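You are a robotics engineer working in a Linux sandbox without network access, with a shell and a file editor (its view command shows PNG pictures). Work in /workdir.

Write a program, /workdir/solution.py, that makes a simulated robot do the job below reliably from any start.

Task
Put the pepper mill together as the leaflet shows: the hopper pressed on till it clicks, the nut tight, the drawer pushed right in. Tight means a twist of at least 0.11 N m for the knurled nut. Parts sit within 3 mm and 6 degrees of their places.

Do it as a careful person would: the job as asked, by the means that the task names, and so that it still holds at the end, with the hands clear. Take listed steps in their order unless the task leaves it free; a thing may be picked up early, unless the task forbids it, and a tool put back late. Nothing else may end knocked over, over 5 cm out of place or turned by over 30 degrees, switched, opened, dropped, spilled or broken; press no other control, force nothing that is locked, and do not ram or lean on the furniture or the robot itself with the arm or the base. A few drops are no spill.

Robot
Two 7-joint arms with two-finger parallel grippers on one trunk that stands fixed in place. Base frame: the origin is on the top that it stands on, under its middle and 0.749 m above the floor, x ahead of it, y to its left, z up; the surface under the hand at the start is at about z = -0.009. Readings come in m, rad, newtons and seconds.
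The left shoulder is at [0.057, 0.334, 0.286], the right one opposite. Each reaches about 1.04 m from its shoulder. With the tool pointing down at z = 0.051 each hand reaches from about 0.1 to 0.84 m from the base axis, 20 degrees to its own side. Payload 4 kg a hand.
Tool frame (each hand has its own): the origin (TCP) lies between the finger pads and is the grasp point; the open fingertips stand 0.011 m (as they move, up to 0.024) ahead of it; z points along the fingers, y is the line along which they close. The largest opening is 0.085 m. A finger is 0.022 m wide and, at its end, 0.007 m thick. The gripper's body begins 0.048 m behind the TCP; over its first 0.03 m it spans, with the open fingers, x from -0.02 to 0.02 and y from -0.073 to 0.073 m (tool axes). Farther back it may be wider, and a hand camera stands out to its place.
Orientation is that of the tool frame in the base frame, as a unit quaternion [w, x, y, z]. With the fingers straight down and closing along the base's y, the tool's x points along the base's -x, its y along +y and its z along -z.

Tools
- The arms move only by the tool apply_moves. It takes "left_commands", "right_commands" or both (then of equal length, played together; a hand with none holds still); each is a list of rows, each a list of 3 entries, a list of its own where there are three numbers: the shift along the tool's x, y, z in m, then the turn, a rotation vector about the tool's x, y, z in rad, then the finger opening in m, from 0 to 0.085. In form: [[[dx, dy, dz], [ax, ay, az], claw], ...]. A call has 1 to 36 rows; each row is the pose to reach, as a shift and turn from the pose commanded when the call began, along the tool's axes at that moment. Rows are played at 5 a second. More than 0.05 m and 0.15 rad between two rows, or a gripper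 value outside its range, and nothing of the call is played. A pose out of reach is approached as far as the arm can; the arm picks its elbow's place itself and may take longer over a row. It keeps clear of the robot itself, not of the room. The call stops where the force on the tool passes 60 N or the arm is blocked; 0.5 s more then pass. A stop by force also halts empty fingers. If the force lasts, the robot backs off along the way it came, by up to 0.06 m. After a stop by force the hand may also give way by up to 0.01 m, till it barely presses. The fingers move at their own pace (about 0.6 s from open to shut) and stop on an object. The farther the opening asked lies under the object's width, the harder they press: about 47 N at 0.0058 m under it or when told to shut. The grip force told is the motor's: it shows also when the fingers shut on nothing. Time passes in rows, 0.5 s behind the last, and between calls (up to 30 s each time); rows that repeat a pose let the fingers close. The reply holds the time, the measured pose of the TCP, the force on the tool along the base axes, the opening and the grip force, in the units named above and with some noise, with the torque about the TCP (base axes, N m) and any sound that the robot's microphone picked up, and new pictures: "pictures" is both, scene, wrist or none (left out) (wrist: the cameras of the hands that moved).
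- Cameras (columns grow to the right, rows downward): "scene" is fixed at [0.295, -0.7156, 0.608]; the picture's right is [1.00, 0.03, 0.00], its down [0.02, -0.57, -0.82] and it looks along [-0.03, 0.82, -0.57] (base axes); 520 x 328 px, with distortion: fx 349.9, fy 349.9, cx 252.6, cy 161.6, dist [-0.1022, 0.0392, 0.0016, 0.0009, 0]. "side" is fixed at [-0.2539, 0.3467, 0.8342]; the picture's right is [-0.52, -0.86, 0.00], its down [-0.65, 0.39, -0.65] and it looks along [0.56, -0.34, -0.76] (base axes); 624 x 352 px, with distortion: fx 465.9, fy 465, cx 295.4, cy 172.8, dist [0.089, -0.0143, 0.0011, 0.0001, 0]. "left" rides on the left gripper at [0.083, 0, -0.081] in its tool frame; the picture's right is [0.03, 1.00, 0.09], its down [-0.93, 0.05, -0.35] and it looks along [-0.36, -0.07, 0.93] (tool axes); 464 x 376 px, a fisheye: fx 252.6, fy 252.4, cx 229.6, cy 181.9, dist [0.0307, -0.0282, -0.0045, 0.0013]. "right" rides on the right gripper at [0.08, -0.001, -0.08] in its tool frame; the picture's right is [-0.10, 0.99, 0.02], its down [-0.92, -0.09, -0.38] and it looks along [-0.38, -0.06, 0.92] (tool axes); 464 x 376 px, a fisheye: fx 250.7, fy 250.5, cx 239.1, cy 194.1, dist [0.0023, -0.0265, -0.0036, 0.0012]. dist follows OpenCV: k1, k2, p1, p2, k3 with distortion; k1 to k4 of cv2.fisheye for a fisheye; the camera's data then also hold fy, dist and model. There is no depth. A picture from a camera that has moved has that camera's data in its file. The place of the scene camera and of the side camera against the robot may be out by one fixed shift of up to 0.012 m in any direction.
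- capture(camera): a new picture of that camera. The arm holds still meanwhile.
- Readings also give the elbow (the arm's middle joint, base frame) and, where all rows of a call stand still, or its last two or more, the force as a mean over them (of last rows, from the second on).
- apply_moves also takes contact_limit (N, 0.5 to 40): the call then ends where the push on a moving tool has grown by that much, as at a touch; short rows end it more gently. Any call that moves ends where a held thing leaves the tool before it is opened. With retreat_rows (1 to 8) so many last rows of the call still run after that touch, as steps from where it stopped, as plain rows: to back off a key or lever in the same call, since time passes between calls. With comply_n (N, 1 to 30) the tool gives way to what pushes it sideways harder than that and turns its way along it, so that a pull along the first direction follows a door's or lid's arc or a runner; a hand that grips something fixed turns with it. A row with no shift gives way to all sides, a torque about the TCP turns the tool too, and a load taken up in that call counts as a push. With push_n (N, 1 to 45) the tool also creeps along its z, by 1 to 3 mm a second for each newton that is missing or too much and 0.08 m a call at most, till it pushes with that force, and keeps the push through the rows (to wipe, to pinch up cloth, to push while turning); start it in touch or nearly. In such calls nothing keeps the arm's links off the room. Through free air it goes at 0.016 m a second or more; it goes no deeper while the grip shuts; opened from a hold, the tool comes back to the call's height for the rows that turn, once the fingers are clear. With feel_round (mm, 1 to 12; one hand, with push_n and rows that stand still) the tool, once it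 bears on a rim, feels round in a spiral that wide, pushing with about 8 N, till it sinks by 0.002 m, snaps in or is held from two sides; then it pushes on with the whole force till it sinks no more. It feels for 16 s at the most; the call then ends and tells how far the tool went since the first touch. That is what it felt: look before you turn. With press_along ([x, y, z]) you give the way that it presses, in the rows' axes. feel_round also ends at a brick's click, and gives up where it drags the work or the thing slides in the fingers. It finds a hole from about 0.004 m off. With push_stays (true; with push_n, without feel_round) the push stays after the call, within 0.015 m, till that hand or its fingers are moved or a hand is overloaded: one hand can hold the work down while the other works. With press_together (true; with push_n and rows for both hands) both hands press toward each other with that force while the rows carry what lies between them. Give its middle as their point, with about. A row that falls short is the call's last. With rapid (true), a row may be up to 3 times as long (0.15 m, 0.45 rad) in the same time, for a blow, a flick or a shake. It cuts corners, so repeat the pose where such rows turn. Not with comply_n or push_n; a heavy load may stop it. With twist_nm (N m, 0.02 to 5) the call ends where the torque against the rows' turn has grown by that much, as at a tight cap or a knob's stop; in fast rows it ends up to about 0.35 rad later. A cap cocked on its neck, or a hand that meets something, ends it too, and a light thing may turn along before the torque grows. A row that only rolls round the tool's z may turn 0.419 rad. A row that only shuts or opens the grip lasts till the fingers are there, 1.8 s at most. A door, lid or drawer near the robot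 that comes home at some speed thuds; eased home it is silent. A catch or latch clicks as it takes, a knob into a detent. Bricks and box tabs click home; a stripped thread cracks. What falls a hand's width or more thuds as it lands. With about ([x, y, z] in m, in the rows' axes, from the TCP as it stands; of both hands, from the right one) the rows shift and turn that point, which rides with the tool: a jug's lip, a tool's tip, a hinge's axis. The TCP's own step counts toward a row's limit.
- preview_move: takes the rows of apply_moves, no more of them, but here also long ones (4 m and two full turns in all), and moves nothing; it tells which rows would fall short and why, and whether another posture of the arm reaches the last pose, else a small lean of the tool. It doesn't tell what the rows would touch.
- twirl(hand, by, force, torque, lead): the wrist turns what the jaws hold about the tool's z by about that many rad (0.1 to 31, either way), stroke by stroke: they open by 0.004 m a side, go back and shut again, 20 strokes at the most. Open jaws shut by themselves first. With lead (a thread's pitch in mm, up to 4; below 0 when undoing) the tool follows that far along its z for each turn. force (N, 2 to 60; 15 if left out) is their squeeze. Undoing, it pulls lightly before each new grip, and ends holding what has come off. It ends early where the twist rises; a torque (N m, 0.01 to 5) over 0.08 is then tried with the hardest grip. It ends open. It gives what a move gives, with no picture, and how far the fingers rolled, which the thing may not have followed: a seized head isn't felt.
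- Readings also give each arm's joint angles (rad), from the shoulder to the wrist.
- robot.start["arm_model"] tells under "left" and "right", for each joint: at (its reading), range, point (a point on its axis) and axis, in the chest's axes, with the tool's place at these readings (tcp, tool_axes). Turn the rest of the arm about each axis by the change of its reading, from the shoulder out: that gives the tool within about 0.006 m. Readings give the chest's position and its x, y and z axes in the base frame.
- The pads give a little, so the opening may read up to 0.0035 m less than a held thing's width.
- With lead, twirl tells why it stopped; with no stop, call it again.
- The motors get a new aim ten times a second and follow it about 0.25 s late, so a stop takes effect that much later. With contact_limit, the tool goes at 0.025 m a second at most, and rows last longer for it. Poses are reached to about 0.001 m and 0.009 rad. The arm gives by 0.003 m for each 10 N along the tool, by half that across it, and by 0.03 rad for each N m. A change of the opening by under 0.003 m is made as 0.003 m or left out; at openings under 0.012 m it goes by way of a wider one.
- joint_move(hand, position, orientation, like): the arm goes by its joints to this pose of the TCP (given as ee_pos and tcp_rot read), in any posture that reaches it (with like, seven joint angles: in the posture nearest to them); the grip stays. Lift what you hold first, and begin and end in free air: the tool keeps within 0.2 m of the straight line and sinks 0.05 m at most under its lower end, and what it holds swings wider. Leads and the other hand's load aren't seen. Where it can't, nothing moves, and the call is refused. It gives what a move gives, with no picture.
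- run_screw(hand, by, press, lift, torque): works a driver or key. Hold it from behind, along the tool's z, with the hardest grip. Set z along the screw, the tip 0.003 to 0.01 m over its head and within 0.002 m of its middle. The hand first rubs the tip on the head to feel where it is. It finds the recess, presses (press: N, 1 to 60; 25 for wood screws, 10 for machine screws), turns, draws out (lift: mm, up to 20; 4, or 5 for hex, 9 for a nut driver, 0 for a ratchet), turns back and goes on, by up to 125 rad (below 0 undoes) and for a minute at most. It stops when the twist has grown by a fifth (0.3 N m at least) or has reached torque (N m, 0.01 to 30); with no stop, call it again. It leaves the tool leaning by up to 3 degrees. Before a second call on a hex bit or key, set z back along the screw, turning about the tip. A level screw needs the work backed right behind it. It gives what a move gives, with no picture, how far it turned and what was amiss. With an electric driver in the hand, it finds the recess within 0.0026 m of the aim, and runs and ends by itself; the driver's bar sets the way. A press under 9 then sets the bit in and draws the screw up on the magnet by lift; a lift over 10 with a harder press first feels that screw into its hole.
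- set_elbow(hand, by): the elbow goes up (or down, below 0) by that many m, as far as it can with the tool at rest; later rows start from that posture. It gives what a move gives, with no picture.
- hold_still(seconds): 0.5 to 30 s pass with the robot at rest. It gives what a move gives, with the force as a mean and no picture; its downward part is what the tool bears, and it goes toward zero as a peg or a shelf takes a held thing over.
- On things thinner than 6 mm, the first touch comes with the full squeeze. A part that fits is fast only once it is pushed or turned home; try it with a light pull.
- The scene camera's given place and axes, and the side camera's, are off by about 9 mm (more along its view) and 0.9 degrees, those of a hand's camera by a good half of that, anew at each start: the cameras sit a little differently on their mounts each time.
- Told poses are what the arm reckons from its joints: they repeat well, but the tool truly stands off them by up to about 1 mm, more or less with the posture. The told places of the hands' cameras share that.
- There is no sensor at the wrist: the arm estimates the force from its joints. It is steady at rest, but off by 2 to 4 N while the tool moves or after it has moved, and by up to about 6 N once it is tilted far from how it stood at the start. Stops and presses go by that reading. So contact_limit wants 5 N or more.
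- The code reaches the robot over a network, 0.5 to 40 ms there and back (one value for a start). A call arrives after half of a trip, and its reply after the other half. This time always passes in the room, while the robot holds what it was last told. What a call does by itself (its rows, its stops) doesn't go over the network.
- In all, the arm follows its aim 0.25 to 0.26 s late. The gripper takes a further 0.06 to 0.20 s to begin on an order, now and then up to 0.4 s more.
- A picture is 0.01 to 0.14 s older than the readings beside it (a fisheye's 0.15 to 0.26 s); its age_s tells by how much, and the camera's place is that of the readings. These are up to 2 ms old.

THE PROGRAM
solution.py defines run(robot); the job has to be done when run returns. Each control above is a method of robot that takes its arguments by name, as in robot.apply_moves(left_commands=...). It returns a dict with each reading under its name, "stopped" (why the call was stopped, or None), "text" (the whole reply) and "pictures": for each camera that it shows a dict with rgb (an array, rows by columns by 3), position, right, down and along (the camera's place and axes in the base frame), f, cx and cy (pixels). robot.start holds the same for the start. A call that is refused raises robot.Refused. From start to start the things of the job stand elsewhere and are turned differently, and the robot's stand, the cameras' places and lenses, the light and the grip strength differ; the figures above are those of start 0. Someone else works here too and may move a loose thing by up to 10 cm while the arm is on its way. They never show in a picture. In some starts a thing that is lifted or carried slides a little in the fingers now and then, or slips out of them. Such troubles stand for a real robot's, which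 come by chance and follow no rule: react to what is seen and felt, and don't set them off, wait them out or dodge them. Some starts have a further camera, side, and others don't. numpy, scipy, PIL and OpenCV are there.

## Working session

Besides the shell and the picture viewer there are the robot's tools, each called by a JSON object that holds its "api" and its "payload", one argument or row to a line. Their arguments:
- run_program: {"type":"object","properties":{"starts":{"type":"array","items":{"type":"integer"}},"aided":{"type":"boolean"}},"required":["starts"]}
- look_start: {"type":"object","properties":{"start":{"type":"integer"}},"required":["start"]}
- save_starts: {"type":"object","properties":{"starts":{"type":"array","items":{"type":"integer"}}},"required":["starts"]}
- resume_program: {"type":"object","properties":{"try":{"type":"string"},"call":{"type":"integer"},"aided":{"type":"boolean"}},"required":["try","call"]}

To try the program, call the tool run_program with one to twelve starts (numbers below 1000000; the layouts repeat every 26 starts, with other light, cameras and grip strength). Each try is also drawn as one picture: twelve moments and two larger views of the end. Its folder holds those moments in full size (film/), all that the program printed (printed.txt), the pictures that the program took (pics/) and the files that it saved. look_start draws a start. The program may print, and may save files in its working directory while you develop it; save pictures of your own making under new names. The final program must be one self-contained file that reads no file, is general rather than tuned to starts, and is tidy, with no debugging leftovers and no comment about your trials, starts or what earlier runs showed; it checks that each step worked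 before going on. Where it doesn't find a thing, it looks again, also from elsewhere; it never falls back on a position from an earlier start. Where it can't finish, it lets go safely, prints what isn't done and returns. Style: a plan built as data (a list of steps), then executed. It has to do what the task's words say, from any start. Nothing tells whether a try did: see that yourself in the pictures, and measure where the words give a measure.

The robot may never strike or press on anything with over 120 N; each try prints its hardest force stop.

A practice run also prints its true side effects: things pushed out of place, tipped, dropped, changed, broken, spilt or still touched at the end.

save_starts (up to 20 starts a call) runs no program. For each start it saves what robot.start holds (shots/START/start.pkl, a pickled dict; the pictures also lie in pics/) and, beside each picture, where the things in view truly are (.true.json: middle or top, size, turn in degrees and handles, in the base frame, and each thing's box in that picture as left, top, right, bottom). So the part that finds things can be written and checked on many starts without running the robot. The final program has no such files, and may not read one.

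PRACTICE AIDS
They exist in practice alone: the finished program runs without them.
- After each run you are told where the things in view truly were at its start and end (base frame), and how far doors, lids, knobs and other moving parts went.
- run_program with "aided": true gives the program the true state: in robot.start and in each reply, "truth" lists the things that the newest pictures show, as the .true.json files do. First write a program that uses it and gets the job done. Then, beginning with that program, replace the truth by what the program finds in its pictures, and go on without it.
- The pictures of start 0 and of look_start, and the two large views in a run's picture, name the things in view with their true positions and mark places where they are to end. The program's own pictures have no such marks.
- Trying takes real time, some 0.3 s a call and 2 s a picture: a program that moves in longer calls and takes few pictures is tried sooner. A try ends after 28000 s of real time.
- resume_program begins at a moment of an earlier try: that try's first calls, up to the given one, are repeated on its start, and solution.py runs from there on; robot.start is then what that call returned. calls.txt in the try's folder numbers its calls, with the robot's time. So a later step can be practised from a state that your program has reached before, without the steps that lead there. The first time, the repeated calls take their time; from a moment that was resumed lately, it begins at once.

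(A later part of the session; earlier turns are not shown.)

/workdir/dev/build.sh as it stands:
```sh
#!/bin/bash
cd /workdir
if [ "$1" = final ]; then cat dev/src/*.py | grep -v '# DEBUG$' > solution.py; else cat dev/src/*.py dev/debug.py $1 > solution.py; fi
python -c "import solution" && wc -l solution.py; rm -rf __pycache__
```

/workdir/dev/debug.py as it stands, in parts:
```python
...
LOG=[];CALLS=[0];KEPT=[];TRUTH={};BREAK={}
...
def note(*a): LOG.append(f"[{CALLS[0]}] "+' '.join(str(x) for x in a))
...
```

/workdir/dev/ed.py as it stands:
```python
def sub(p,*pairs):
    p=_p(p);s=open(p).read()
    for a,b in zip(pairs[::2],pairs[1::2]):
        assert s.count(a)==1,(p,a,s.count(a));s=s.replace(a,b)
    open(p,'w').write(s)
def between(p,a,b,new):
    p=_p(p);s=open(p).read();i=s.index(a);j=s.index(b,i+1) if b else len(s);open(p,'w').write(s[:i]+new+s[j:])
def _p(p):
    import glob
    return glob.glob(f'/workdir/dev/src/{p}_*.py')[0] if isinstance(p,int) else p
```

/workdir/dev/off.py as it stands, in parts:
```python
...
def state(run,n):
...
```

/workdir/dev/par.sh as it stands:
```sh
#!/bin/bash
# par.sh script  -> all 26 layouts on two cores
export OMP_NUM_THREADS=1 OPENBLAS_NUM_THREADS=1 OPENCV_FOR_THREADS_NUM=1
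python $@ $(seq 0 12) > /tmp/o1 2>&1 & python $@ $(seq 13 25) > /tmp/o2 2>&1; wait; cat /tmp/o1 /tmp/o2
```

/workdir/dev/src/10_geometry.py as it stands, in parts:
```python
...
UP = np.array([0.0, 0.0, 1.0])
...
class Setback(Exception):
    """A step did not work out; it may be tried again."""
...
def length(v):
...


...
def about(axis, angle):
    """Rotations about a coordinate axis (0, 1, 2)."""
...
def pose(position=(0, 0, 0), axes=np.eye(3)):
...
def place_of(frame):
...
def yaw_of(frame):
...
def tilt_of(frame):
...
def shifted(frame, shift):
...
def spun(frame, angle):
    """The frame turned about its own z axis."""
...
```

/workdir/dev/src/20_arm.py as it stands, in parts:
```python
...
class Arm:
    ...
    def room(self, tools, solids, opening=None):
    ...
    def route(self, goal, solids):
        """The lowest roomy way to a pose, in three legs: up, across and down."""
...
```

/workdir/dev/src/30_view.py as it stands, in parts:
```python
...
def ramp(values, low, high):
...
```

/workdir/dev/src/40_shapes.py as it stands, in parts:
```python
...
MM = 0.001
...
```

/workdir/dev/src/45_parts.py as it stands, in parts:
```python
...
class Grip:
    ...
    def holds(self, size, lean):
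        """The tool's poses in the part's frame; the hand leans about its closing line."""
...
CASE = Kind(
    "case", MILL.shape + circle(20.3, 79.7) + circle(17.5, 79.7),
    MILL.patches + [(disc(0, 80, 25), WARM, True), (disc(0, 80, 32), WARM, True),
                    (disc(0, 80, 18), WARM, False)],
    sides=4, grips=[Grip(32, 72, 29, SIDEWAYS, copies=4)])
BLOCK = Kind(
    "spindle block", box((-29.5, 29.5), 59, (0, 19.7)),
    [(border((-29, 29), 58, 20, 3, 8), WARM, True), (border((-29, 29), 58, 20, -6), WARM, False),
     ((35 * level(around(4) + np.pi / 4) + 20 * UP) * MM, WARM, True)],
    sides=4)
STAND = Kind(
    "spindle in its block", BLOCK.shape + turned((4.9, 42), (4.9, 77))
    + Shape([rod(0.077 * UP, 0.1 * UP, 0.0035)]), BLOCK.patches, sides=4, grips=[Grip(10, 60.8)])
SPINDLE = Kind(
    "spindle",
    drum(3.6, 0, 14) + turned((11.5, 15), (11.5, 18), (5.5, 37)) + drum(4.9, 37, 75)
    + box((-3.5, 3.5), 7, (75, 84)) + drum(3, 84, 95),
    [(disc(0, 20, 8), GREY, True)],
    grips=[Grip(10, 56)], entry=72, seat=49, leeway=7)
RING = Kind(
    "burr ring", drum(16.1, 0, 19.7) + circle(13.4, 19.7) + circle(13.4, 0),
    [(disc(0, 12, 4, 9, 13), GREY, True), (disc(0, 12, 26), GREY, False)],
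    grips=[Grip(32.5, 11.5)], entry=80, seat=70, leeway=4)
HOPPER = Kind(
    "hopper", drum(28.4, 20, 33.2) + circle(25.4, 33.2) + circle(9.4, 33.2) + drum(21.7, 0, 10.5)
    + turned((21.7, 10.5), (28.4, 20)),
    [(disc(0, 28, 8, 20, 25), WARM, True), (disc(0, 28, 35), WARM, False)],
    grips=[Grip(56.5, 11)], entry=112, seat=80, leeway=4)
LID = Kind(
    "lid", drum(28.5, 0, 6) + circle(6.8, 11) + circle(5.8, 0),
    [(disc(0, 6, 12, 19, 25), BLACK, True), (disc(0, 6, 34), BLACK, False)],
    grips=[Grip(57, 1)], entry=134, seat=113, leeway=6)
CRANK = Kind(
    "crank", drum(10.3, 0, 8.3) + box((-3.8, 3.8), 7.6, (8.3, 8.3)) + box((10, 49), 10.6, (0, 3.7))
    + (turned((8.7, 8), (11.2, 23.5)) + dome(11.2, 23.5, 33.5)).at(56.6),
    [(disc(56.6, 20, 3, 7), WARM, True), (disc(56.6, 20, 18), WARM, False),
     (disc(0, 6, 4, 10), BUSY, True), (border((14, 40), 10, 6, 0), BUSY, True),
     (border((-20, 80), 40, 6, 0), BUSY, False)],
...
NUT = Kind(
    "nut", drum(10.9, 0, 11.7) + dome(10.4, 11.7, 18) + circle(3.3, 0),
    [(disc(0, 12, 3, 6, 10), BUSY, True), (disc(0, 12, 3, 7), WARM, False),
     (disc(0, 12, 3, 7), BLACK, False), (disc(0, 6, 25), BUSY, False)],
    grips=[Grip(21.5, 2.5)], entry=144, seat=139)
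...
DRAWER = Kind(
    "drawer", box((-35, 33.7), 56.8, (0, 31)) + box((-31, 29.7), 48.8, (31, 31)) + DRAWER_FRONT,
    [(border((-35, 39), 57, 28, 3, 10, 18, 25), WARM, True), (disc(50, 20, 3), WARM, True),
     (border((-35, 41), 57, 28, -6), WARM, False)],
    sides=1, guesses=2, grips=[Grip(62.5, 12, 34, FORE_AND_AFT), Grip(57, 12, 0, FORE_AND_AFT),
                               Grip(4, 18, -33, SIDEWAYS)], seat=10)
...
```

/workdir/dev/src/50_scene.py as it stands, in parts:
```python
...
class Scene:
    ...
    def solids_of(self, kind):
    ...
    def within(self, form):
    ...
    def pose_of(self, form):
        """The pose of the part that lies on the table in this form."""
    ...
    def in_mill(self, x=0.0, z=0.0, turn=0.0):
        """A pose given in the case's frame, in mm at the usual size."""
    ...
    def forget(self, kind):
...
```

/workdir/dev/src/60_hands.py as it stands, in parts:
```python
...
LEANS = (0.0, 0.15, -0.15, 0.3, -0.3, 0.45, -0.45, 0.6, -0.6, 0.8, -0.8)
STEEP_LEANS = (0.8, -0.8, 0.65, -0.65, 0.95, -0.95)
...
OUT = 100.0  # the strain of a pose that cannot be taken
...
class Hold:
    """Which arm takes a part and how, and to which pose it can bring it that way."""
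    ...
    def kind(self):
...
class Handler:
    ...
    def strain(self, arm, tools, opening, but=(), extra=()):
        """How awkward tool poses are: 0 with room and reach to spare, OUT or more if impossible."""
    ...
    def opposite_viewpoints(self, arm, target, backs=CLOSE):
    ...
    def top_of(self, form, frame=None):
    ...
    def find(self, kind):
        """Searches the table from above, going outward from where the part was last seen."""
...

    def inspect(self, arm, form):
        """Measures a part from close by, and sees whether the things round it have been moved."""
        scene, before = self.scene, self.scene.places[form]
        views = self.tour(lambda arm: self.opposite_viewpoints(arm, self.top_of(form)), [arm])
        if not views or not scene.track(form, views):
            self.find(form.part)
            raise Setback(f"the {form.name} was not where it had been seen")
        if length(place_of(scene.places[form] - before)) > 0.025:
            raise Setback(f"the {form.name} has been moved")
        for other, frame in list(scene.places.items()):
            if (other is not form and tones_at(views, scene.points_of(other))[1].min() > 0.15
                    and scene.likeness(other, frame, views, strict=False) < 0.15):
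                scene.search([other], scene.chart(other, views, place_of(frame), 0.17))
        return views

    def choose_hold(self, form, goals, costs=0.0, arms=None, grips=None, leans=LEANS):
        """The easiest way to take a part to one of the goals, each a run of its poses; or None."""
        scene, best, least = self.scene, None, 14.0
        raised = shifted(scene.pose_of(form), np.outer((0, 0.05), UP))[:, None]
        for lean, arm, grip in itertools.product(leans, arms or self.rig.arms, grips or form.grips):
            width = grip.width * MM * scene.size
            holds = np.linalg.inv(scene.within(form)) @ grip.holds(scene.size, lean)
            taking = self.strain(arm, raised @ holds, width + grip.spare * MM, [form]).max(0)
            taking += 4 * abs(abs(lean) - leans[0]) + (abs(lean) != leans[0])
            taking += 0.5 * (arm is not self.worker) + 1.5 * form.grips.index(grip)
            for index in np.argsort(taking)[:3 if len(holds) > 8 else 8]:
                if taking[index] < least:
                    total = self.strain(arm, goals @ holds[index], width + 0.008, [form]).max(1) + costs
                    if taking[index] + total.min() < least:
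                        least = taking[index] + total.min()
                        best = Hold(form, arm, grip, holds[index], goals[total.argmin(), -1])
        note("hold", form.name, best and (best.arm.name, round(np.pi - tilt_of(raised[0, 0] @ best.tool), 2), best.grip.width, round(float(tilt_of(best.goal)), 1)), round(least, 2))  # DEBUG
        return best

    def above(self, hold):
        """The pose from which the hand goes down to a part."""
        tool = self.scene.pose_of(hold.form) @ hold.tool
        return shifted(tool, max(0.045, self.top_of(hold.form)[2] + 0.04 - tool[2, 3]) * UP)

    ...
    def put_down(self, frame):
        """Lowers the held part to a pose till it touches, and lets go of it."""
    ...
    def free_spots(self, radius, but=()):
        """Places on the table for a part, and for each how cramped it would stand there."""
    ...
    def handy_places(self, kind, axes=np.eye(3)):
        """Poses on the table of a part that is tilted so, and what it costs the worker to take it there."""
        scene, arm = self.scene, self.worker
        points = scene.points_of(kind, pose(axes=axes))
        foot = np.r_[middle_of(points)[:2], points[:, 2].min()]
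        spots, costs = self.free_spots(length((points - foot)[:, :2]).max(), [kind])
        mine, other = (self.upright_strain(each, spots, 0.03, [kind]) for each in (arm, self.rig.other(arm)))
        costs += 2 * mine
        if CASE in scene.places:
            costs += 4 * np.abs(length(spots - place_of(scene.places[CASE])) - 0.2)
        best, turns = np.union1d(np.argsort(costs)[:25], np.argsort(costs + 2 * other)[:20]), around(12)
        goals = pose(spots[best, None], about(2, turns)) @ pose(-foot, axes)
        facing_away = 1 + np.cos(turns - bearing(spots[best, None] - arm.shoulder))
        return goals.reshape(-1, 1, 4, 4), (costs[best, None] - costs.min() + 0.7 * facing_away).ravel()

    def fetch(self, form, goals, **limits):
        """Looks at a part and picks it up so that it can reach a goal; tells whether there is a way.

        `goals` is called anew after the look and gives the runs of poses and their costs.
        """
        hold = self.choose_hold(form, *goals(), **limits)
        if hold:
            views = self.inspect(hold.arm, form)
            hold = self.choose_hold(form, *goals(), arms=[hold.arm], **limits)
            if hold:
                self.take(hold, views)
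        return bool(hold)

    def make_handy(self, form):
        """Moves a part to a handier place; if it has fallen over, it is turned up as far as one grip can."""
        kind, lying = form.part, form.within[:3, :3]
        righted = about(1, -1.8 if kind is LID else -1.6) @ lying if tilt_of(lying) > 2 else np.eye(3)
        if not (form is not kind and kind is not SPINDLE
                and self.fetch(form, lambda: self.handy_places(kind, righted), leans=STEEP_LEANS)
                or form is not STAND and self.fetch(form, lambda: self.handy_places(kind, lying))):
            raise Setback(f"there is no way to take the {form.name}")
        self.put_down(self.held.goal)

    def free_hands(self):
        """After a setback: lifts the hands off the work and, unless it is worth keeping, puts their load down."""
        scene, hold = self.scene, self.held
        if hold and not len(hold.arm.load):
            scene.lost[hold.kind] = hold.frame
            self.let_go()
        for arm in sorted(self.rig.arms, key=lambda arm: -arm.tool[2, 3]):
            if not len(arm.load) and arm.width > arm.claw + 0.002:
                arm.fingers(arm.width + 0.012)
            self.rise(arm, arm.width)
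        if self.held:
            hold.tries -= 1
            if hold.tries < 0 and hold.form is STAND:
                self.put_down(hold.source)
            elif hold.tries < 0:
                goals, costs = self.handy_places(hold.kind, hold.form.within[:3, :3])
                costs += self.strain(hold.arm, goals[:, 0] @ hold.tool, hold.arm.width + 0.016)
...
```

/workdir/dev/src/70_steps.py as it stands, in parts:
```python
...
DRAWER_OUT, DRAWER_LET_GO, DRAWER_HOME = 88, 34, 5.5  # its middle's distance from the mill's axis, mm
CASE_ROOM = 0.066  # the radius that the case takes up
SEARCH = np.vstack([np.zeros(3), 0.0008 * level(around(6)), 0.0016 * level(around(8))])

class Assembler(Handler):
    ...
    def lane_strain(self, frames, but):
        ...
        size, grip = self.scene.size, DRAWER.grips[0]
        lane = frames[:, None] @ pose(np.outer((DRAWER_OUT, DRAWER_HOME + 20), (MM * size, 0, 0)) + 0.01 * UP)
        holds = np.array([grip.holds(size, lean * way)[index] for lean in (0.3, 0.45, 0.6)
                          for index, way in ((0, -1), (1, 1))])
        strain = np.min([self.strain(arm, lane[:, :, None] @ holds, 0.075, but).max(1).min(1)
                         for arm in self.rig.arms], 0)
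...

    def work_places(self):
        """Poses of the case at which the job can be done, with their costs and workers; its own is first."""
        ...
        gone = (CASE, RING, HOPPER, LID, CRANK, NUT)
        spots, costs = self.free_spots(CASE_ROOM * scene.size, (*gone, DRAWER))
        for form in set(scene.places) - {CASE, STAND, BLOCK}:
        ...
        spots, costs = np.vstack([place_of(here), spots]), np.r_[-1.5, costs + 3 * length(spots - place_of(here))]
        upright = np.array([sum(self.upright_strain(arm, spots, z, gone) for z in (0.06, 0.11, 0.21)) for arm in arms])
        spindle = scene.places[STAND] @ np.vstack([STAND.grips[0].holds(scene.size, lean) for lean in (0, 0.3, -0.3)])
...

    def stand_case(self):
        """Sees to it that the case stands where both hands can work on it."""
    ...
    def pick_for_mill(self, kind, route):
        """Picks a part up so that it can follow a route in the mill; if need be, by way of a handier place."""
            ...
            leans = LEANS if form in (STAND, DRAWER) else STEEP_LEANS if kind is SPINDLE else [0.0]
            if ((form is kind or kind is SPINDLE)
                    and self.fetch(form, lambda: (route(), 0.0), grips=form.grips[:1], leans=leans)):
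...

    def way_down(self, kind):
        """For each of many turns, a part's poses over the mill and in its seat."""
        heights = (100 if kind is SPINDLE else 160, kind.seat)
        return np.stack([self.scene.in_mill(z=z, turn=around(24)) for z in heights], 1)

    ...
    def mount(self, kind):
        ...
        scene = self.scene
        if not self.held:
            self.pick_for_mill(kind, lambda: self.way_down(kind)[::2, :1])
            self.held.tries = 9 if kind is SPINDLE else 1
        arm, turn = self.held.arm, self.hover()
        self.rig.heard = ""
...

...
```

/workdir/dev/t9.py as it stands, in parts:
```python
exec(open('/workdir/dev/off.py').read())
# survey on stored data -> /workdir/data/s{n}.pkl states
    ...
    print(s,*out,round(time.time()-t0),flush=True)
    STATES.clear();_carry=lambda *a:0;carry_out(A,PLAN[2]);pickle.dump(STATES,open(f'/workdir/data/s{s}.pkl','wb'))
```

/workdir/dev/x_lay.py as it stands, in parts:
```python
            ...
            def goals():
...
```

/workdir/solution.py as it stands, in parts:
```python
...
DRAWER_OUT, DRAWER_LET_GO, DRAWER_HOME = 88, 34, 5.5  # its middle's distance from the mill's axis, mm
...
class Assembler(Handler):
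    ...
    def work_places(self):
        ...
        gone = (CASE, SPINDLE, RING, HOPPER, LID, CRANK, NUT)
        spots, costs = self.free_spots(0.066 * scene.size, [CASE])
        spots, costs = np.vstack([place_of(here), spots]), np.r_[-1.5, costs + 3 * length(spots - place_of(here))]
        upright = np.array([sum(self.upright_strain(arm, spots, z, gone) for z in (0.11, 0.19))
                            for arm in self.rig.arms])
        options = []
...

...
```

```bash
cd /workdir; python - <<'E'
exec(open('dev/ed.py').read())
between(70,'''        spots, costs = self.free_spots(CASE_ROOM''','''        upright = np.array([sum''','''        spots, costs = self.free_spots(0.066 * scene.size, [CASE])
        spots, costs = np.vstack([place_of(here), spots]), np.r_[-1.5, costs + 3 * length(spots - place_of(here))]
        costs += 2 * ramp(spots[:, 0], 0.25, 0.1)
''')
sub(70,"CASE_ROOM = 0.066  # the radius that the case takes up\n","","heights = (100 if kind is SPINDLE else 160, kind.seat)","heights = (100 if kind is SPINDLE else 160, kind.seat + 12)","self.way_down(kind)[::2, :1]","self.way_down(kind)[::2]")
E
cat > dev/t10.py <<'E'
exec(open('/workdir/dev/off.py').read())
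np.set_printoptions(precision=1)
for s in map(int,sys.argv[1:]):
    t0=time.time();A,sc=state(f'/workdir/data/s{s}.pkl',2)
    if CASE not in sc.places: continue
    O=A.work_places();o=O[0] if O[0][1]<O[1][1] else O[1];A.worker=o[2];xy=lambda f:f'({f[0,3]:.2f},{f[1,3]:.2f})'
    sc.places[CASE]=o[0];out=[]
    def fetch(form,goals,**l):
        h=A.choose_hold(form,*goals(),**l)
        out.append(f"{h.arm.name[0]}{float(LOG[-1].split()[-1]):.1f}" if h else '-')
        if h:
            A.held=h
            if form is STAND: sc.places[BLOCK]=sc.places[STAND]
            sc.forget(h.kind)
        return bool(h)
    def put(f): sc.places[A.held.kind]=f;A.held=None
    A.fetch=fetch;A.put_down=put
    for k in (SPINDLE,RING,HOPPER,LID,CRANK,NUT,DRAWER):
        if not set(k.forms)&set(sc.places): continue
        out.append('|'+k.name[:2])
        try: A.pick_for_mill(k,(lambda:A.way_down(k)[::2]) if k is not DRAWER else lambda: np.array([[sc.in_mill(x,DRAWER.seat+z) for x,z in ((DRAWER_OUT,110),(DRAWER_OUT,0),(DRAWER_LET_GO,0))]]))
        except Setback as e: out.append('FAIL')
        A.held=None
        if k is not DRAWER: sc.mounted[k]=spun(pose(k.seat*MM*sc.size*UP),np.pi/2)
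    print(s,xy(o[0]),round(o[1],1),o[2].name[0],*out,round(time.time()-t0),flush=True)
E
dev/par.sh dev/t10.py
```

```text
0 (0.31,0.11) -0.8 r |sp l0.5 |bu r0.0 |ho r0.0 |li r0.2 |cr l1.1 |nu r4.5 |dr r3.8 2
1 (0.17,0.08) 1.6 r |sp r0.4 |bu - l2.6 r0.0 |ho r0.0 |li r0.0 |dr r2.9 1
2 (0.25,-0.05) 0.2 l |sp l0.0 |bu r0.5 |ho r0.9 |li r1.2 |cr l7.5 |nu r0.5 |dr - r0.6 - l0.0 - l0.0 - l0.0 - l0.0 - l0.0 FAIL 3
3 (0.25,-0.10) 0.3 l |sp l0.3 |bu l0.1 |ho r0.5 |cr l1.2 |nu - l4.5 l0.0 |dr - l2.0 - l0.0 - l0.0 - l0.0 - l0.0 - l0.0 FAIL 3
4 (0.38,0.07) -1.1 r |sp r0.4 |ho - r1.6 r0.0 |li r4.8 |cr l1.1 |nu r0.0 |dr - r1.6 r3.5 2
5 (0.35,-0.05) 1.5 l |sp l2.8 |bu l0.0 |ho r0.5 |li r1.6 |cr l0.5 |nu r0.5 |dr - l1.9 r3.8 2
6 (0.31,-0.13) -0.2 l |sp l0.0 |bu r0.5 |ho r0.5 |li - l2.9 l0.0 |cr l3.6 |dr r4.5 1
7 (0.30,-0.19) -0.9 l |sp l0.0 |bu - r5.8 l0.1 |ho r0.7 |li l0.0 |cr - l3.1 l0.5 |nu r1.3 |dr r3.8 1
8 (0.17,0.17) 2.2 r |sp r0.0 |bu r0.0 |ho - r2.8 r0.0 |li r0.9 |cr r0.6 |nu - r1.6 r0.0 |dr r2.5 2
9 (0.35,-0.05) -1.1 r |sp r0.0 |bu r0.3 |ho l0.5 |li r0.0 |cr l1.0 |nu r0.0 |dr - l2.0 l2.8 1
10 (0.30,-0.11) -1.1 r |sp r0.0 |bu r0.0 |ho - l4.2 r0.0 |li r0.0 |cr r0.6 |nu l0.5 |dr - r0.0 l8.2 2
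11 (0.42,-0.03) -1.0 r |sp r0.0 |bu l0.5 |ho l0.5 |li r0.2 |cr r0.6 |nu r0.3 |dr - l0.5 r4.7 2
12 (0.70,-0.33) 0.9 r |sp r0.5 |bu r0.0 |ho - r2.2 r0.0 |li r0.0 |cr r0.9 |nu r0.0 |dr r2.3 1
13 (0.38,0.03) 2.2 r |sp l1.0 |bu r0.0 |ho r2.9 |li r0.3 |cr l1.0 |nu r4.1 |dr r3.2 1
14 (0.28,0.20) 0.2 r |sp r0.0 |bu l2.8 |ho l2.7 |li r5.2 |cr r0.6 |dr - r4.0 r4.0 2
15 (0.31,0.09) -1.1 r |sp r0.6 |bu l2.3 |ho - r2.8 r0.0 |li l0.5 |cr r2.6 |nu r1.7 |dr r3.1 1
16 (0.39,0.03) -1.4 r |sp r0.0 |bu r0.1 |ho l0.5 |li r0.0 |cr r0.5 |nu l0.5 |dr r2.8 1
17 (0.30,0.15) 0.1 r |sp r0.0 |bu - r3.2 r0.0 |ho l1.4 |li r0.0 |cr r0.4 |nu - r6.2 r0.0 |dr - r0.9 r3.1 2
18 (0.33,-0.05) 2.8 l |sp l0.0 |bu l0.0 |ho r0.5 |li - l1.8 l0.0 |cr l0.6 |nu - l5.0 l0.0 |dr l7.5 1
19 (0.33,-0.22) 0.2 l |sp l0.0 |bu l0.0 |ho r0.6 |li - l2.9 l0.0 |cr l0.6 |nu r0.5 |dr - r2.4 l7.8 2
20 (0.30,0.05) 0.1 r |sp r0.0 |bu l1.5 |ho - r2.5 r0.0 |li r0.0 |cr r0.6 |nu r0.0 |dr r2.6 2
22 (0.23,0.04) -1.0 l |sp l0.0 |bu l0.0 |ho r1.1 |li l0.0 |cr l1.3 |nu r6.1 |dr r2.8 1
23 (0.36,-0.24) -1.2 l |sp l0.0 |bu - r2.9 l0.0 |ho r0.5 |li l0.3 |cr l0.6 |nu r0.5 |dr r3.0 1
24 (0.44,-0.11) -1.1 l |sp l0.1 |bu l0.0 |ho l0.0 |li l0.0 |cr r1.1 |nu l0.0 |dr r5.3 1
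25 (0.60,-0.03) 1.1 l |sp l0.0 |bu l0.0 |ho - l3.4 l0.0 |li l0.0 |cr l0.6 |nu l0.0 |dr l2.6 1
```

```bash
cd /workdir; cat > /tmp/v.py <<'E'
exec(open('/workdir/dev/off.py').read())
np.set_printoptions(precision=1)
for s in (2,3,19):
    A,sc=state(f'/workdir/data/s{s}.pkl',2)
    O=A.work_places();o=O[0] if O[0][1]<O[1][1] else O[1];A.worker=o[2]
    sc.places={CASE:o[0],BLOCK:sc.places[STAND]};print(s,o[0][:2,3],yaw_of(o[0]))
    for k in (SPINDLE,RING,HOPPER,LID,CRANK,NUT): sc.mounted[k]=spun(pose(k.seat*MM*sc.size*UP),np.pi/2)
    R=np.array([sc.in_mill(x,DRAWER.seat+z) for x,z in ((DRAWER_OUT,110),(DRAWER_OUT,0),(DRAWER_LET_GO,0))])
    for lean in (0.15,0.3,0.45,0.6):
        for i,way in ((0,-1),(1,1)):
            h=DRAWER.grips[0].holds(sc.size,lean*way)[i]
            print(lean,i,*[A.strain(a,R@h,0.07) for a in A.rig.arms],A.rig.arms[0].room(R[2]@h,sc.solids_of(CASE),0.07)*1000)
E
python /tmp/v.py
```

```text
2 [ 0.2 -0. ] -1.4331344955244847
0.15 0 [0.  0.  2.5] [  0.5 101.5   4.6] 1.8683801621172218
0.15 1 [  0.9 100.  103.9] [  0.5 101.5 105.1] -24.956620657545052
0.3 0 [0. 0. 0.] [  0.7 101.5 102.2] 12.217848355001912
0.3 1 [100. 100. 100.] [  0.7 101.5 102.2] -21.35819527203878
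0.45 0 [0.3 1.4 0. ] [  0.9 101.  102.2] 13.554835853136185
0.45 1 [100. 100. 100.] [  0.9 101.  102.2] -0.07762724404758448
0.6 0 [100.    2.7   2.2] [100.  101.  102.3] 14.918501036736393
0.6 1 [100. 100. 100.] [100.  101.  102.3] 14.918501036736378
3 [ 0.2 -0.1] 0.2777828442801271
0.15 0 [0.  0.  2.3] [0.  0.  2.3] 2.7949296201404508
0.15 1 [  0.    0.6 103. ] [  0.5   1.1 103.5] -22.702895272773393
0.3 0 [  0.  102.9   0. ] [  0.  102.9   0. ] 12.628185831561465
0.3 1 [  0.   0. 103.] [  0.6   0.7 103.7] -21.294608382407702
0.45 0 [  0. 103.   0.] [  0. 103.   0.] 13.926925659999533
0.45 1 [  0.   0. 103.] [  0.7   0.9 103.9] -0.18417044197105784
0.6 0 [  0. 103.   0.] [  0. 103.   0.] 15.255022489731367
0.6 1 [  0.  102.8   0. ] [  0.8 103.7 100. ] 15.255022489731367
19 [ 0.3 -0.2] 0.7599431168440555
0.15 0 [  0.  102.8 103. ] [  0.  102.8 103. ] -0.2696603628709257
0.15 1 [  0.    0.1 103. ] [  0.9 100.  103.9] -24.759649238351056
0.3 0 [  0.  103.    0.2] [  0.  103.    0.2] 11.231398109371908
0.3 1 [  0.   0. 103.] [100. 100. 100.] -18.32700932343785
0.45 0 [  0.  103.    0.6] [  0.  103.    0.6] 12.656654608849932
0.45 1 [0.  1.8 2.7] [100. 100. 100.] 1.0787696310136548
0.6 0 [  0.8 103.  103. ] [  0.8 103.  103. ] 14.102719511499801
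0.6 1 [  0. 103.   0.] [100. 100. 100.] 14.102719511499783
```

```bash
cd /workdir; python - <<'E'
exec(open('dev/ed.py').read())
between(60,'    def choose_hold(','    def above(','''    def ways(self, form, arms=None, grips=None, leans=LEANS):
        """The ways to hold a part: the arm, the grip, the tool's poses in the part's frame, and a cost."""
        for lean, arm, grip in itertools.product(leans, arms or self.rig.arms, grips or form.grips):
            cost = 4 * abs(abs(lean) - leans[0]) + (abs(lean) != leans[0])
            cost += 0.5 * (arm is not self.worker) + 1.5 * form.grips.index(grip)
            yield arm, grip, np.linalg.inv(self.scene.within(form)) @ grip.holds(self.scene.size, lean), cost

    def choose_hold(self, form, goals, costs, **limits):
        """The easiest way to take a part to one of the goals, each a run of its poses; or None."""
        scene, best, least = self.scene, None, 14.0
        raised = shifted(scene.pose_of(form), np.outer((0, 0.05), UP))[:, None]
        for arm, grip, holds, cost in self.ways(form, **limits):
            width = grip.width * MM * scene.size
            taking = cost + self.strain(arm, raised @ holds, width + grip.spare * MM, [form]).max(0)
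            for index in np.argsort(taking)[:3 if len(holds) > 8 else 8]:
                if taking[index] < least:
                    total = self.strain(arm, goals @ holds[index], width + 0.008, [form]).max(1) + costs
                    if taking[index] + total.min() < least:
                        least = taking[index] + total.min()
                        best = Hold(form, arm, grip, holds[index], goals[total.argmin(), -1])
        note("hold", form.name, best and (best.arm.name, round(np.pi - tilt_of(raised[0, 0] @ best.tool), 2), best.grip.width, round(float(tilt_of(best.goal)), 1)), round(least, 2))  # DEBUG
        return best

''')
between(60,'        facing_away =','    def fetch(','''        return goals.reshape(-1, 1, 4, 4), np.repeat(costs[best] - costs.min(), len(turns))

    def stopovers(self, form, goals, goal_costs, **limits):
        """Places on the table from which a part could be taken on to one of the goals, and their costs."""
        places, costs = self.handy_places(form.part, form.within[:3, :3])
        onward = np.full(len(places), OUT)
        for arm, grip, holds, cost in self.ways(form, **limits):
            opening = (grip.width * self.scene.size + grip.spare) * MM
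            for hold in holds[::len(holds) // 8 or 1]:
                rest = cost + (self.strain(arm, goals @ hold, opening - 0.008, [form]).max(1) + goal_costs).min()
                if rest < 14:
                    onward = np.minimum(onward, rest + self.strain(arm, places[:, 0] @ hold, opening, [form]))
        return places, costs + onward - min(onward.min(), 14)

''')
between(60,'    def make_handy(','    def free_hands(','''    def fetch_or_shift(self, form, goals, **limits):
        """Like fetch; but where there is no way, the part is moved to a place from which there is one."""
        if self.fetch(form, goals, **limits):
            return True
        if form is STAND or not self.fetch(form, lambda: self.stopovers(form, *goals(), **limits)):
            self.find(form.part)
            raise Setback(f"there is no way to take the {form.name}")
        self.put_down(self.held.goal)
        return False

    def turn_up(self, form):
        """Turns a part that has fallen over toward upright, as far as one grip can."""
        kind, lying = form.part, form.within[:3, :3]
        righted = about(1, -1.8 if kind is LID else -1.6) @ lying if tilt_of(lying) > 2 else np.eye(3)
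        if self.fetch_or_shift(form, lambda: self.handy_places(kind, righted), leans=STEEP_LEANS):
            self.put_down(self.held.goal)

''')
sub(60,'''        if form is STAND or not self.fetch(form, lambda: self.stopovers(form, *goals(), **limits)):
            self.find(form.part)
''','''        if form is STAND or not self.fetch(form, lambda: self.stopovers(form, *goals(), **limits)):
            self.inspect(form)
''','''    def inspect(self, arm, form):''','''    def inspect(self, form, arms=None):''','self.opposite_viewpoints(arm, self.top_of(form)), [arm])','self.opposite_viewpoints(arm, self.top_of(form)), arms)',
'views = self.inspect(hold.arm, form)','views = self.inspect(form, [hold.arm])')
between(70,'''            if ((form is kind or kind is SPINDLE)''','''        raise Setback(f"there is no way''','''            if form is not kind and kind is not SPINDLE:
                self.turn_up(form)
            elif self.fetch_or_shift(form, lambda: (route(), 0.0), grips=form.grips[:1], leans=leans):
                return
''')
sub(70,'''        holds = np.array([grip.holds(size, lean * way)[index] for lean in (0.3, 0.45, 0.6)
                          for index, way in ((0, -1), (1, 1))])
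''','''        holds = np.array([grip.holds(size, -lean)[0] for lean in (0.3, 0.45, 0.6)])
''','''        if not self.held:
            self.pick_for_mill(kind, lambda''','''        if not self.held:
            if STAND in scene.places and self.work_places()[0][1] > 12:
                self.stand_case()
            self.pick_for_mill(kind, lambda''')
sub('dev/t10.py',"A.put_down=put","A.put_down=put;A.inspect=lambda *a:0")
E
dev/par.sh dev/t10.py | cut -c1-150
```

```text
0 (0.31,0.11) -0.8 r |sp l0.5 |bu r0.0 |ho r0.0 |li r0.2 |cr l1.1 |nu r4.5 |dr r3.8 1
1 (0.17,0.08) 1.6 r |sp r0.4 |bu - l2.6 r0.0 |ho r0.0 |li r0.0 |dr r2.9 1
2 (0.25,-0.05) 0.2 l |sp l0.0 |bu r0.5 |ho r0.9 |li r1.2 |cr l7.5 |nu r0.5 |dr - r0.5 l2.2 2
3 (0.33,-0.12) 0.3 l |sp l0.3 |bu l0.1 |ho r0.5 |cr l1.2 |nu - l4.5 l0.0 |dr l2.2 2
4 (0.38,0.07) -1.1 r |sp r0.4 |ho - r1.6 r0.0 |li r4.8 |cr l1.1 |nu r0.0 |dr - r1.6 r2.6 2
5 (0.35,-0.05) 1.5 l |sp l2.8 |bu l0.0 |ho r0.5 |li r1.6 |cr l0.5 |nu r0.5 |dr - l1.9 l2.3 2
6 (0.31,-0.13) -0.2 l |sp l0.0 |bu r0.5 |ho r0.5 |li - l2.8 l0.0 |cr l3.6 |dr r4.5 2
7 (0.30,-0.19) -0.8 l |sp l0.0 |bu - l5.2 l0.0 |ho r0.7 |li l0.0 |cr - l3.1 l0.5 |nu r1.3 |dr r3.8 1
8 (0.17,0.17) 2.2 r |sp r0.0 |bu r0.0 |ho - r2.8 r0.0 |li r0.9 |cr r0.6 |nu - r1.6 r0.0 |dr r2.5 2
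9 (0.35,-0.05) -1.1 r |sp r0.0 |bu r0.3 |ho l0.5 |li r0.0 |cr l1.0 |nu r0.0 |dr - l2.0 r2.3 1
10 (0.30,-0.11) -1.1 r |sp r0.0 |bu r0.0 |ho - l4.2 r0.0 |li r0.0 |cr r0.6 |nu l0.5 |dr - r0.0 l3.0 2
11 (0.42,-0.03) -1.0 r |sp r0.0 |bu l0.5 |ho l0.5 |li r0.2 |cr r0.6 |nu r0.3 |dr - l0.5 r2.7 2
12 (0.70,-0.33) 0.9 r |sp r0.5 |bu r0.0 |ho - r2.2 r0.0 |li r0.0 |cr r0.9 |nu r0.0 |dr r2.3 1
13 (0.38,0.03) 2.2 r |sp l1.0 |bu r0.0 |ho r2.9 |li r0.3 |cr l1.0 |nu r4.1 |dr r3.2 1
14 (0.28,0.20) 0.2 r |sp r0.0 |bu l2.8 |ho l2.7 |li r5.2 |cr r0.6 |dr - r4.0 l3.3 2
15 (0.31,0.09) -1.1 r |sp r0.6 |bu l2.3 |ho - r2.8 r0.0 |li l0.5 |cr r2.6 |nu r1.7 |dr r3.1 2
16 (0.39,0.03) -1.4 r |sp r0.0 |bu r0.1 |ho l0.5 |li r0.0 |cr r0.5 |nu l0.5 |dr r2.8 1
17 (0.30,0.15) 0.1 r |sp r0.0 |bu - r3.2 r0.0 |ho l1.4 |li r0.0 |cr r0.4 |nu - r5.8 r0.0 |dr - r0.9 l2.7 2
18 (0.33,-0.05) 2.8 l |sp l0.0 |bu l0.0 |ho r0.5 |li - l1.8 l0.0 |cr l0.6 |nu - l4.9 l0.0 |dr l7.5 2
19 (0.33,-0.22) 0.2 l |sp l0.0 |bu l0.0 |ho r0.6 |li - l2.8 l0.0 |cr l0.6 |nu r0.5 |dr r3.7 2
20 (0.30,0.05) 0.1 r |sp r0.0 |bu l1.5 |ho - r2.4 r0.0 |li r0.0 |cr r0.6 |nu r0.0 |dr r2.6 2
22 (0.23,0.04) -1.0 l |sp l0.0 |bu l0.0 |ho r1.1 |li l0.0 |cr l1.3 |nu r6.1 |dr r2.8 1
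23 (0.36,-0.24) -1.2 l |sp l0.0 |bu - r2.8 l0.0 |ho r0.5 |li l0.3 |cr l0.6 |nu r0.5 |dr r3.0 1
24 (0.44,-0.11) -1.1 l |sp l0.1 |bu l0.0 |ho l0.0 |li l0.0 |cr r1.1 |nu l0.0 |dr r5.3 1
25 (0.60,-0.03) 1.1 l |sp l0.0 |bu l0.0 |ho - l3.4 l0.0 |li l0.0 |cr l0.6 |nu l0.0 |dr l2.6 1
```

```bash
cd /workdir; dev/build.sh; python -m pyflakes solution.py 2>&1 | head
```

```text
2121 solution.py
python3.13: No module named pyflakes
```

{"api": "run_program", "payload": {
  "starts": [1,4,6,15],
  "aided": true
}}

```text
start 1: the program ran to its end; ended at 271 s after 143 calls; force stops 0; side effects: none; picture: runs/029_start1/film.png
truly, at the start (base frame, m): pepper mill case middle [0.128, 0.125, 0.035], turned -134.0 degrees; grinder spindle middle [0.148, -0.064, 0.047], turned -67.0 degrees; burr ring middle [0.24, 0.499, 0.005], turned -100.0 degrees; hopper lid middle [0.315, 0.02, 0.001], turned 100.0 degrees; crank middle [0.221, -0.196, 0.012], turned 151.0 degrees; pepper drawer middle [0.326, 0.149, 0.013], turned 84.0 degrees; brass hopper middle [0.292, 0.292, 0.012], turned -1.0 degrees; knurled nut middle [0.159, 0.209, 0.004], turned 117.0 degrees; pepper mill leaflet middle [0.525, -0.001, 0.139], turned -98.0 degrees; spindle block middle [0.148, -0.064, 0.005], turned -120.0 degrees
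truly, at the end (base frame, m): pepper mill case middle [0.128, 0.125, 0.035], turned -134.0 degrees; grinder spindle middle [0.148, -0.064, 0.047], turned -67.0 degrees; burr ring middle [0.24, 0.499, 0.005], turned -100.0 degrees; hopper lid middle [0.315, 0.02, 0.001], turned 100.0 degrees; crank middle [0.221, -0.196, 0.012], turned 151.0 degrees; pepper drawer middle [0.326, 0.149, 0.013], turned 84.0 degrees; brass hopper middle [0.292, 0.292, 0.012], turned -1.0 degrees; knurled nut middle [0.159, 0.209, 0.004], turned 117.0 degrees
the parts found: the right hand did not get to its place
the parts found: joint_move was refused: it found no way there; nothing moved
the parts found: joint_move was refused: it found no way there; nothing moved
Not done: the parts found; the table's height felt; the case in reach of both hands; the spindle in the case; the burr ring in the case; the hopper on the case; the hopper clicked home; the lid on the hopper; the crank on the spindle's square; the nut on the thread; the nut tight; the crank pointing as on the leaflet; the drawer in its opening; the drawer right in

start 4: the program ran to its end; ended at 203 s after 115 calls; force stops 0; side effects: mill spindle is still touched; picture: runs/029_start4/film.png
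truly, at the start (base frame, m): pepper mill case middle [0.381, 0.068, 0.032], turned -160.0 degrees; grinder spindle middle [0.27, -0.152, 0.044], turned 49.0 degrees; burr ring middle [0.38, -0.065, 0.003], turned 122.0 degrees; hopper lid middle [0.134, -0.004, -0.001], turned -107.0 degrees; crank middle [0.231, -0.266, 0.01], turned -63.0 degrees; pepper drawer middle [0.109, 0.115, 0.011], turned -23.0 degrees; brass hopper middle [0.229, 0.368, 0.01], turned 86.0 degrees; knurled nut middle [0.229, 0.085, 0.002], turned 0.0 degrees; pepper mill leaflet middle [0.565, -0.084, 0.136], turned -94.0 degrees; spindle block middle [0.27, -0.152, 0.004], turned -101.0 degrees; brass finial middle [0.305, -0.323, 0.005], turned -77.0 degrees; pillar candle middle [0.354, -0.407, 0.028], turned -81.0 degrees
truly, at the end (base frame, m): pepper mill case middle [0.381, 0.068, 0.032], turned -160.0 degrees; grinder spindle middle [0.27, -0.152, 0.074], turned 49.0 degrees; burr ring middle [0.38, -0.065, 0.003], turned 122.0 degrees; hopper lid middle [0.134, -0.004, -0.001], turned -107.0 degrees; crank middle [0.231, -0.266, 0.01], turned -63.0 degrees; pepper drawer middle [0.109, 0.115, 0.011], turned -23.0 degrees; brass hopper middle [0.229, 0.368, 0.01], turned 86.0 degrees; knurled nut middle [0.229, 0.085, 0.002], turned 0.0 degrees; spindle block middle [0.27, -0.152, 0.004], turned -101.0 degrees; brass finial middle [0.305, -0.323, 0.005], turned -77.0 degrees; brass finial middle [0.18, -0.334, 0.005], turned -35.0 degrees; brass finial middle [0.234, -0.38, 0.005], turned -106.0 degrees; brass finial middle [0.279, -0.392, 0.005], turned -81.0 degrees; pillar candle middle [0.354, -0.407, 0.028], turned -81.0 degrees; pepper mill leaflet middle [0.565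, -0.084, 0.136], turned -94.0 degrees; wide pane middle [0.259, -0.47, 0.055], turned 43.0 degrees
_out
    return _carry(A,step)
  File "solution.py", line 2058, in carry_out
    step.action(assembler, *step.arguments)
    ~~~~~~~~~~~^^^^^^^^^^^^^^^^^^^^^^^^^^^^
  File "solution.py", line 1786, in mount
    arm, turn = self.held.arm, self.hover()
                               ~~~~~~~~~~^^
  File "solution.py", line 1749, in hover
    for index in [first] * (first != last) + [last]:
                 ~~~~~~~~^~~~~~~~~~~~~~~~~
TypeError: can't multiply sequence by non-int of type 'numpy.bool'

start 6: the program ran to its end; ended at 202 s after 111 calls; force stops 0; side effects: mill spindle is still touched; picture: runs/029_start6/film.png
truly, at the start (base frame, m): pepper mill case middle [0.305, -0.131, 0.04], turned -174.0 degrees; grinder spindle middle [0.334, -0.264, 0.053], turned 30.0 degrees; burr ring middle [0.258, 0.165, 0.009], turned 62.0 degrees; hopper lid middle [0.146, -0.255, 0.004], turned 168.0 degrees; crank middle [0.214, -0.352, 0.016], turned -179.0 degrees; pepper drawer middle [0.105, -0.094, 0.017], turned 127.0 degrees; brass hopper middle [0.049, 0.132, 0.016], turned -154.0 degrees; knurled nut middle [0.271, -0.006, 0.008], turned 15.0 degrees; pepper mill leaflet middle [0.545, -0.203, 0.126], turned -83.0 degrees; pillar candle middle [0.377, -0.472, 0.031], turned -47.0 degrees; spindle block middle [0.334, -0.264, 0.009], turned -75.0 degrees; brass finial middle [0.253, -0.417, 0.009], turned -94.0 degrees; brass finial middle [0.293, -0.504, 0.009], turned -88.0 degrees; wide pane middle [0.276, -0.567, 0.065], turned 2.0 degrees; brass finial middle [0.187, -0.433, 0.009], turned -140.0 degrees; wide pane middle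 [0.277, -0.612, 0.065], turned 2.0 degrees
truly, at the end (base frame, m): pepper mill case middle [0.305, -0.131, 0.04], turned -174.0 degrees; grinder spindle middle [0.335, -0.264, 0.083], turned 30.0 degrees; burr ring middle [0.258, 0.165, 0.009], turned 62.0 degrees; hopper lid middle [0.146, -0.255, 0.004], turned 168.0 degrees; crank middle [0.214, -0.352, 0.016], turned -179.0 degrees; pepper drawer middle [0.105, -0.094, 0.017], turned 127.0 degrees; brass hopper middle [0.049, 0.132, 0.016], turned -154.0 degrees; knurled nut middle [0.271, -0.006, 0.008], turned 15.0 degrees; spindle block middle [0.334, -0.264, 0.009], turned -75.0 degrees; brass finial middle [0.253, -0.417, 0.009], turned -94.0 degrees; pepper mill leaflet middle [0.545, -0.203, 0.126], turned -83.0 degrees; pillar candle middle [0.377, -0.472, 0.031], turned -47.0 degrees; brass finial middle [0.187, -0.433, 0.009], turned -140.0 degrees; brass finial middle [0.293, -0.504, 0.009], turned -88.0 degrees; brass finial middle [0.225, -0.516, 0.009], turned -88.0 degrees; wide pane middle [0.276, -0.567, 0.065], turned 2.0 degrees
_out
    return _carry(A,step)
  File "solution.py", line 2058, in carry_out
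    step.action(assembler, *step.arguments)
    ~~~~~~~~~~~^^^^^^^^^^^^^^^^^^^^^^^^^^^^
  File "solution.py", line 1786, in mount
    arm, turn = self.held.arm, self.hover()
                               ~~~~~~~~~~^^
  File "solution.py", line 1749, in hover
    for index in [first] * (first != last) + [last]:
                 ~~~~~~~~^~~~~~~~~~~~~~~~~
TypeError: can't multiply sequence by non-int of type 'numpy.bool'

start 15: the program ran to its end; ended at 215 s after 119 calls; force stops 0; side effects: mill spindle is still touched; picture: runs/029_start15/film.png
truly, at the start (base frame, m): pepper mill case middle [0.312, 0.088, 0.036], turned 0.0 degrees; grinder spindle middle [0.114, -0.045, 0.048], turned -64.0 degrees; burr ring middle [0.325, 0.349, 0.006], turned 162.0 degrees; hopper lid middle [0.249, -0.045, 0.002], turned -153.0 degrees; crank middle [0.198, 0.091, 0.013], turned -95.0 degrees; pepper drawer middle [0.179, 0.235, 0.014], turned 85.0 degrees; brass hopper middle [0.227, 0.456, 0.013], turned 80.0 degrees; knurled nut middle [0.375, 0.161, 0.005], turned 137.0 degrees; pepper mill leaflet middle [0.553, 0.084, 0.122], turned -102.0 degrees; pillar candle middle [0.353, -0.212, 0.027], turned -145.0 degrees
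truly, at the end (base frame, m): pepper mill case middle [0.312, 0.088, 0.036], turned 0.0 degrees; grinder spindle middle [0.114, -0.045, 0.078], turned -63.0 degrees; burr ring middle [0.325, 0.349, 0.006], turned 162.0 degrees; hopper lid middle [0.249, -0.045, 0.002], turned -153.0 degrees; crank middle [0.198, 0.091, 0.013], turned -95.0 degrees; pepper drawer middle [0.179, 0.235, 0.014], turned 85.0 degrees; brass hopper middle [0.227, 0.456, 0.013], turned 80.0 degrees; knurled nut middle [0.375, 0.161, 0.005], turned 137.0 degrees; spindle block middle [0.114, -0.045, 0.007], turned -87.0 degrees; brass finial middle [0.183, -0.188, 0.008], turned -102.0 degrees; brass finial middle [0.245, -0.227, 0.008], turned -80.0 degrees; brass finial middle [0.18, -0.28, 0.008], turned -90.0 degrees; brass finial middle [0.23, -0.28, 0.008], turned -90.0 degrees; pillar candle middle [0.353, -0.212, 0.027], turned -145.0 degrees; wide pane middle [0.26, -0.339, 0.057], turned -6.0 degrees; wide pane middle [0.256, -0.379, 0.057], turned -6.0 degrees
_out
    return _carry(A,step)
  File "solution.py", line 2058, in carry_out
    step.action(assembler, *step.arguments)
    ~~~~~~~~~~~^^^^^^^^^^^^^^^^^^^^^^^^^^^^
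  File "solution.py", line 1786, in mount
    arm, turn = self.held.arm, self.hover()
                               ~~~~~~~~~~^^
  File "solution.py", line 1749, in hover
    for index in [first] * (first != last) + [last]:
                 ~~~~~~~~^~~~~~~~~~~~~~~~~
TypeError: can't multiply sequence by non-int of type 'numpy.bool'
```

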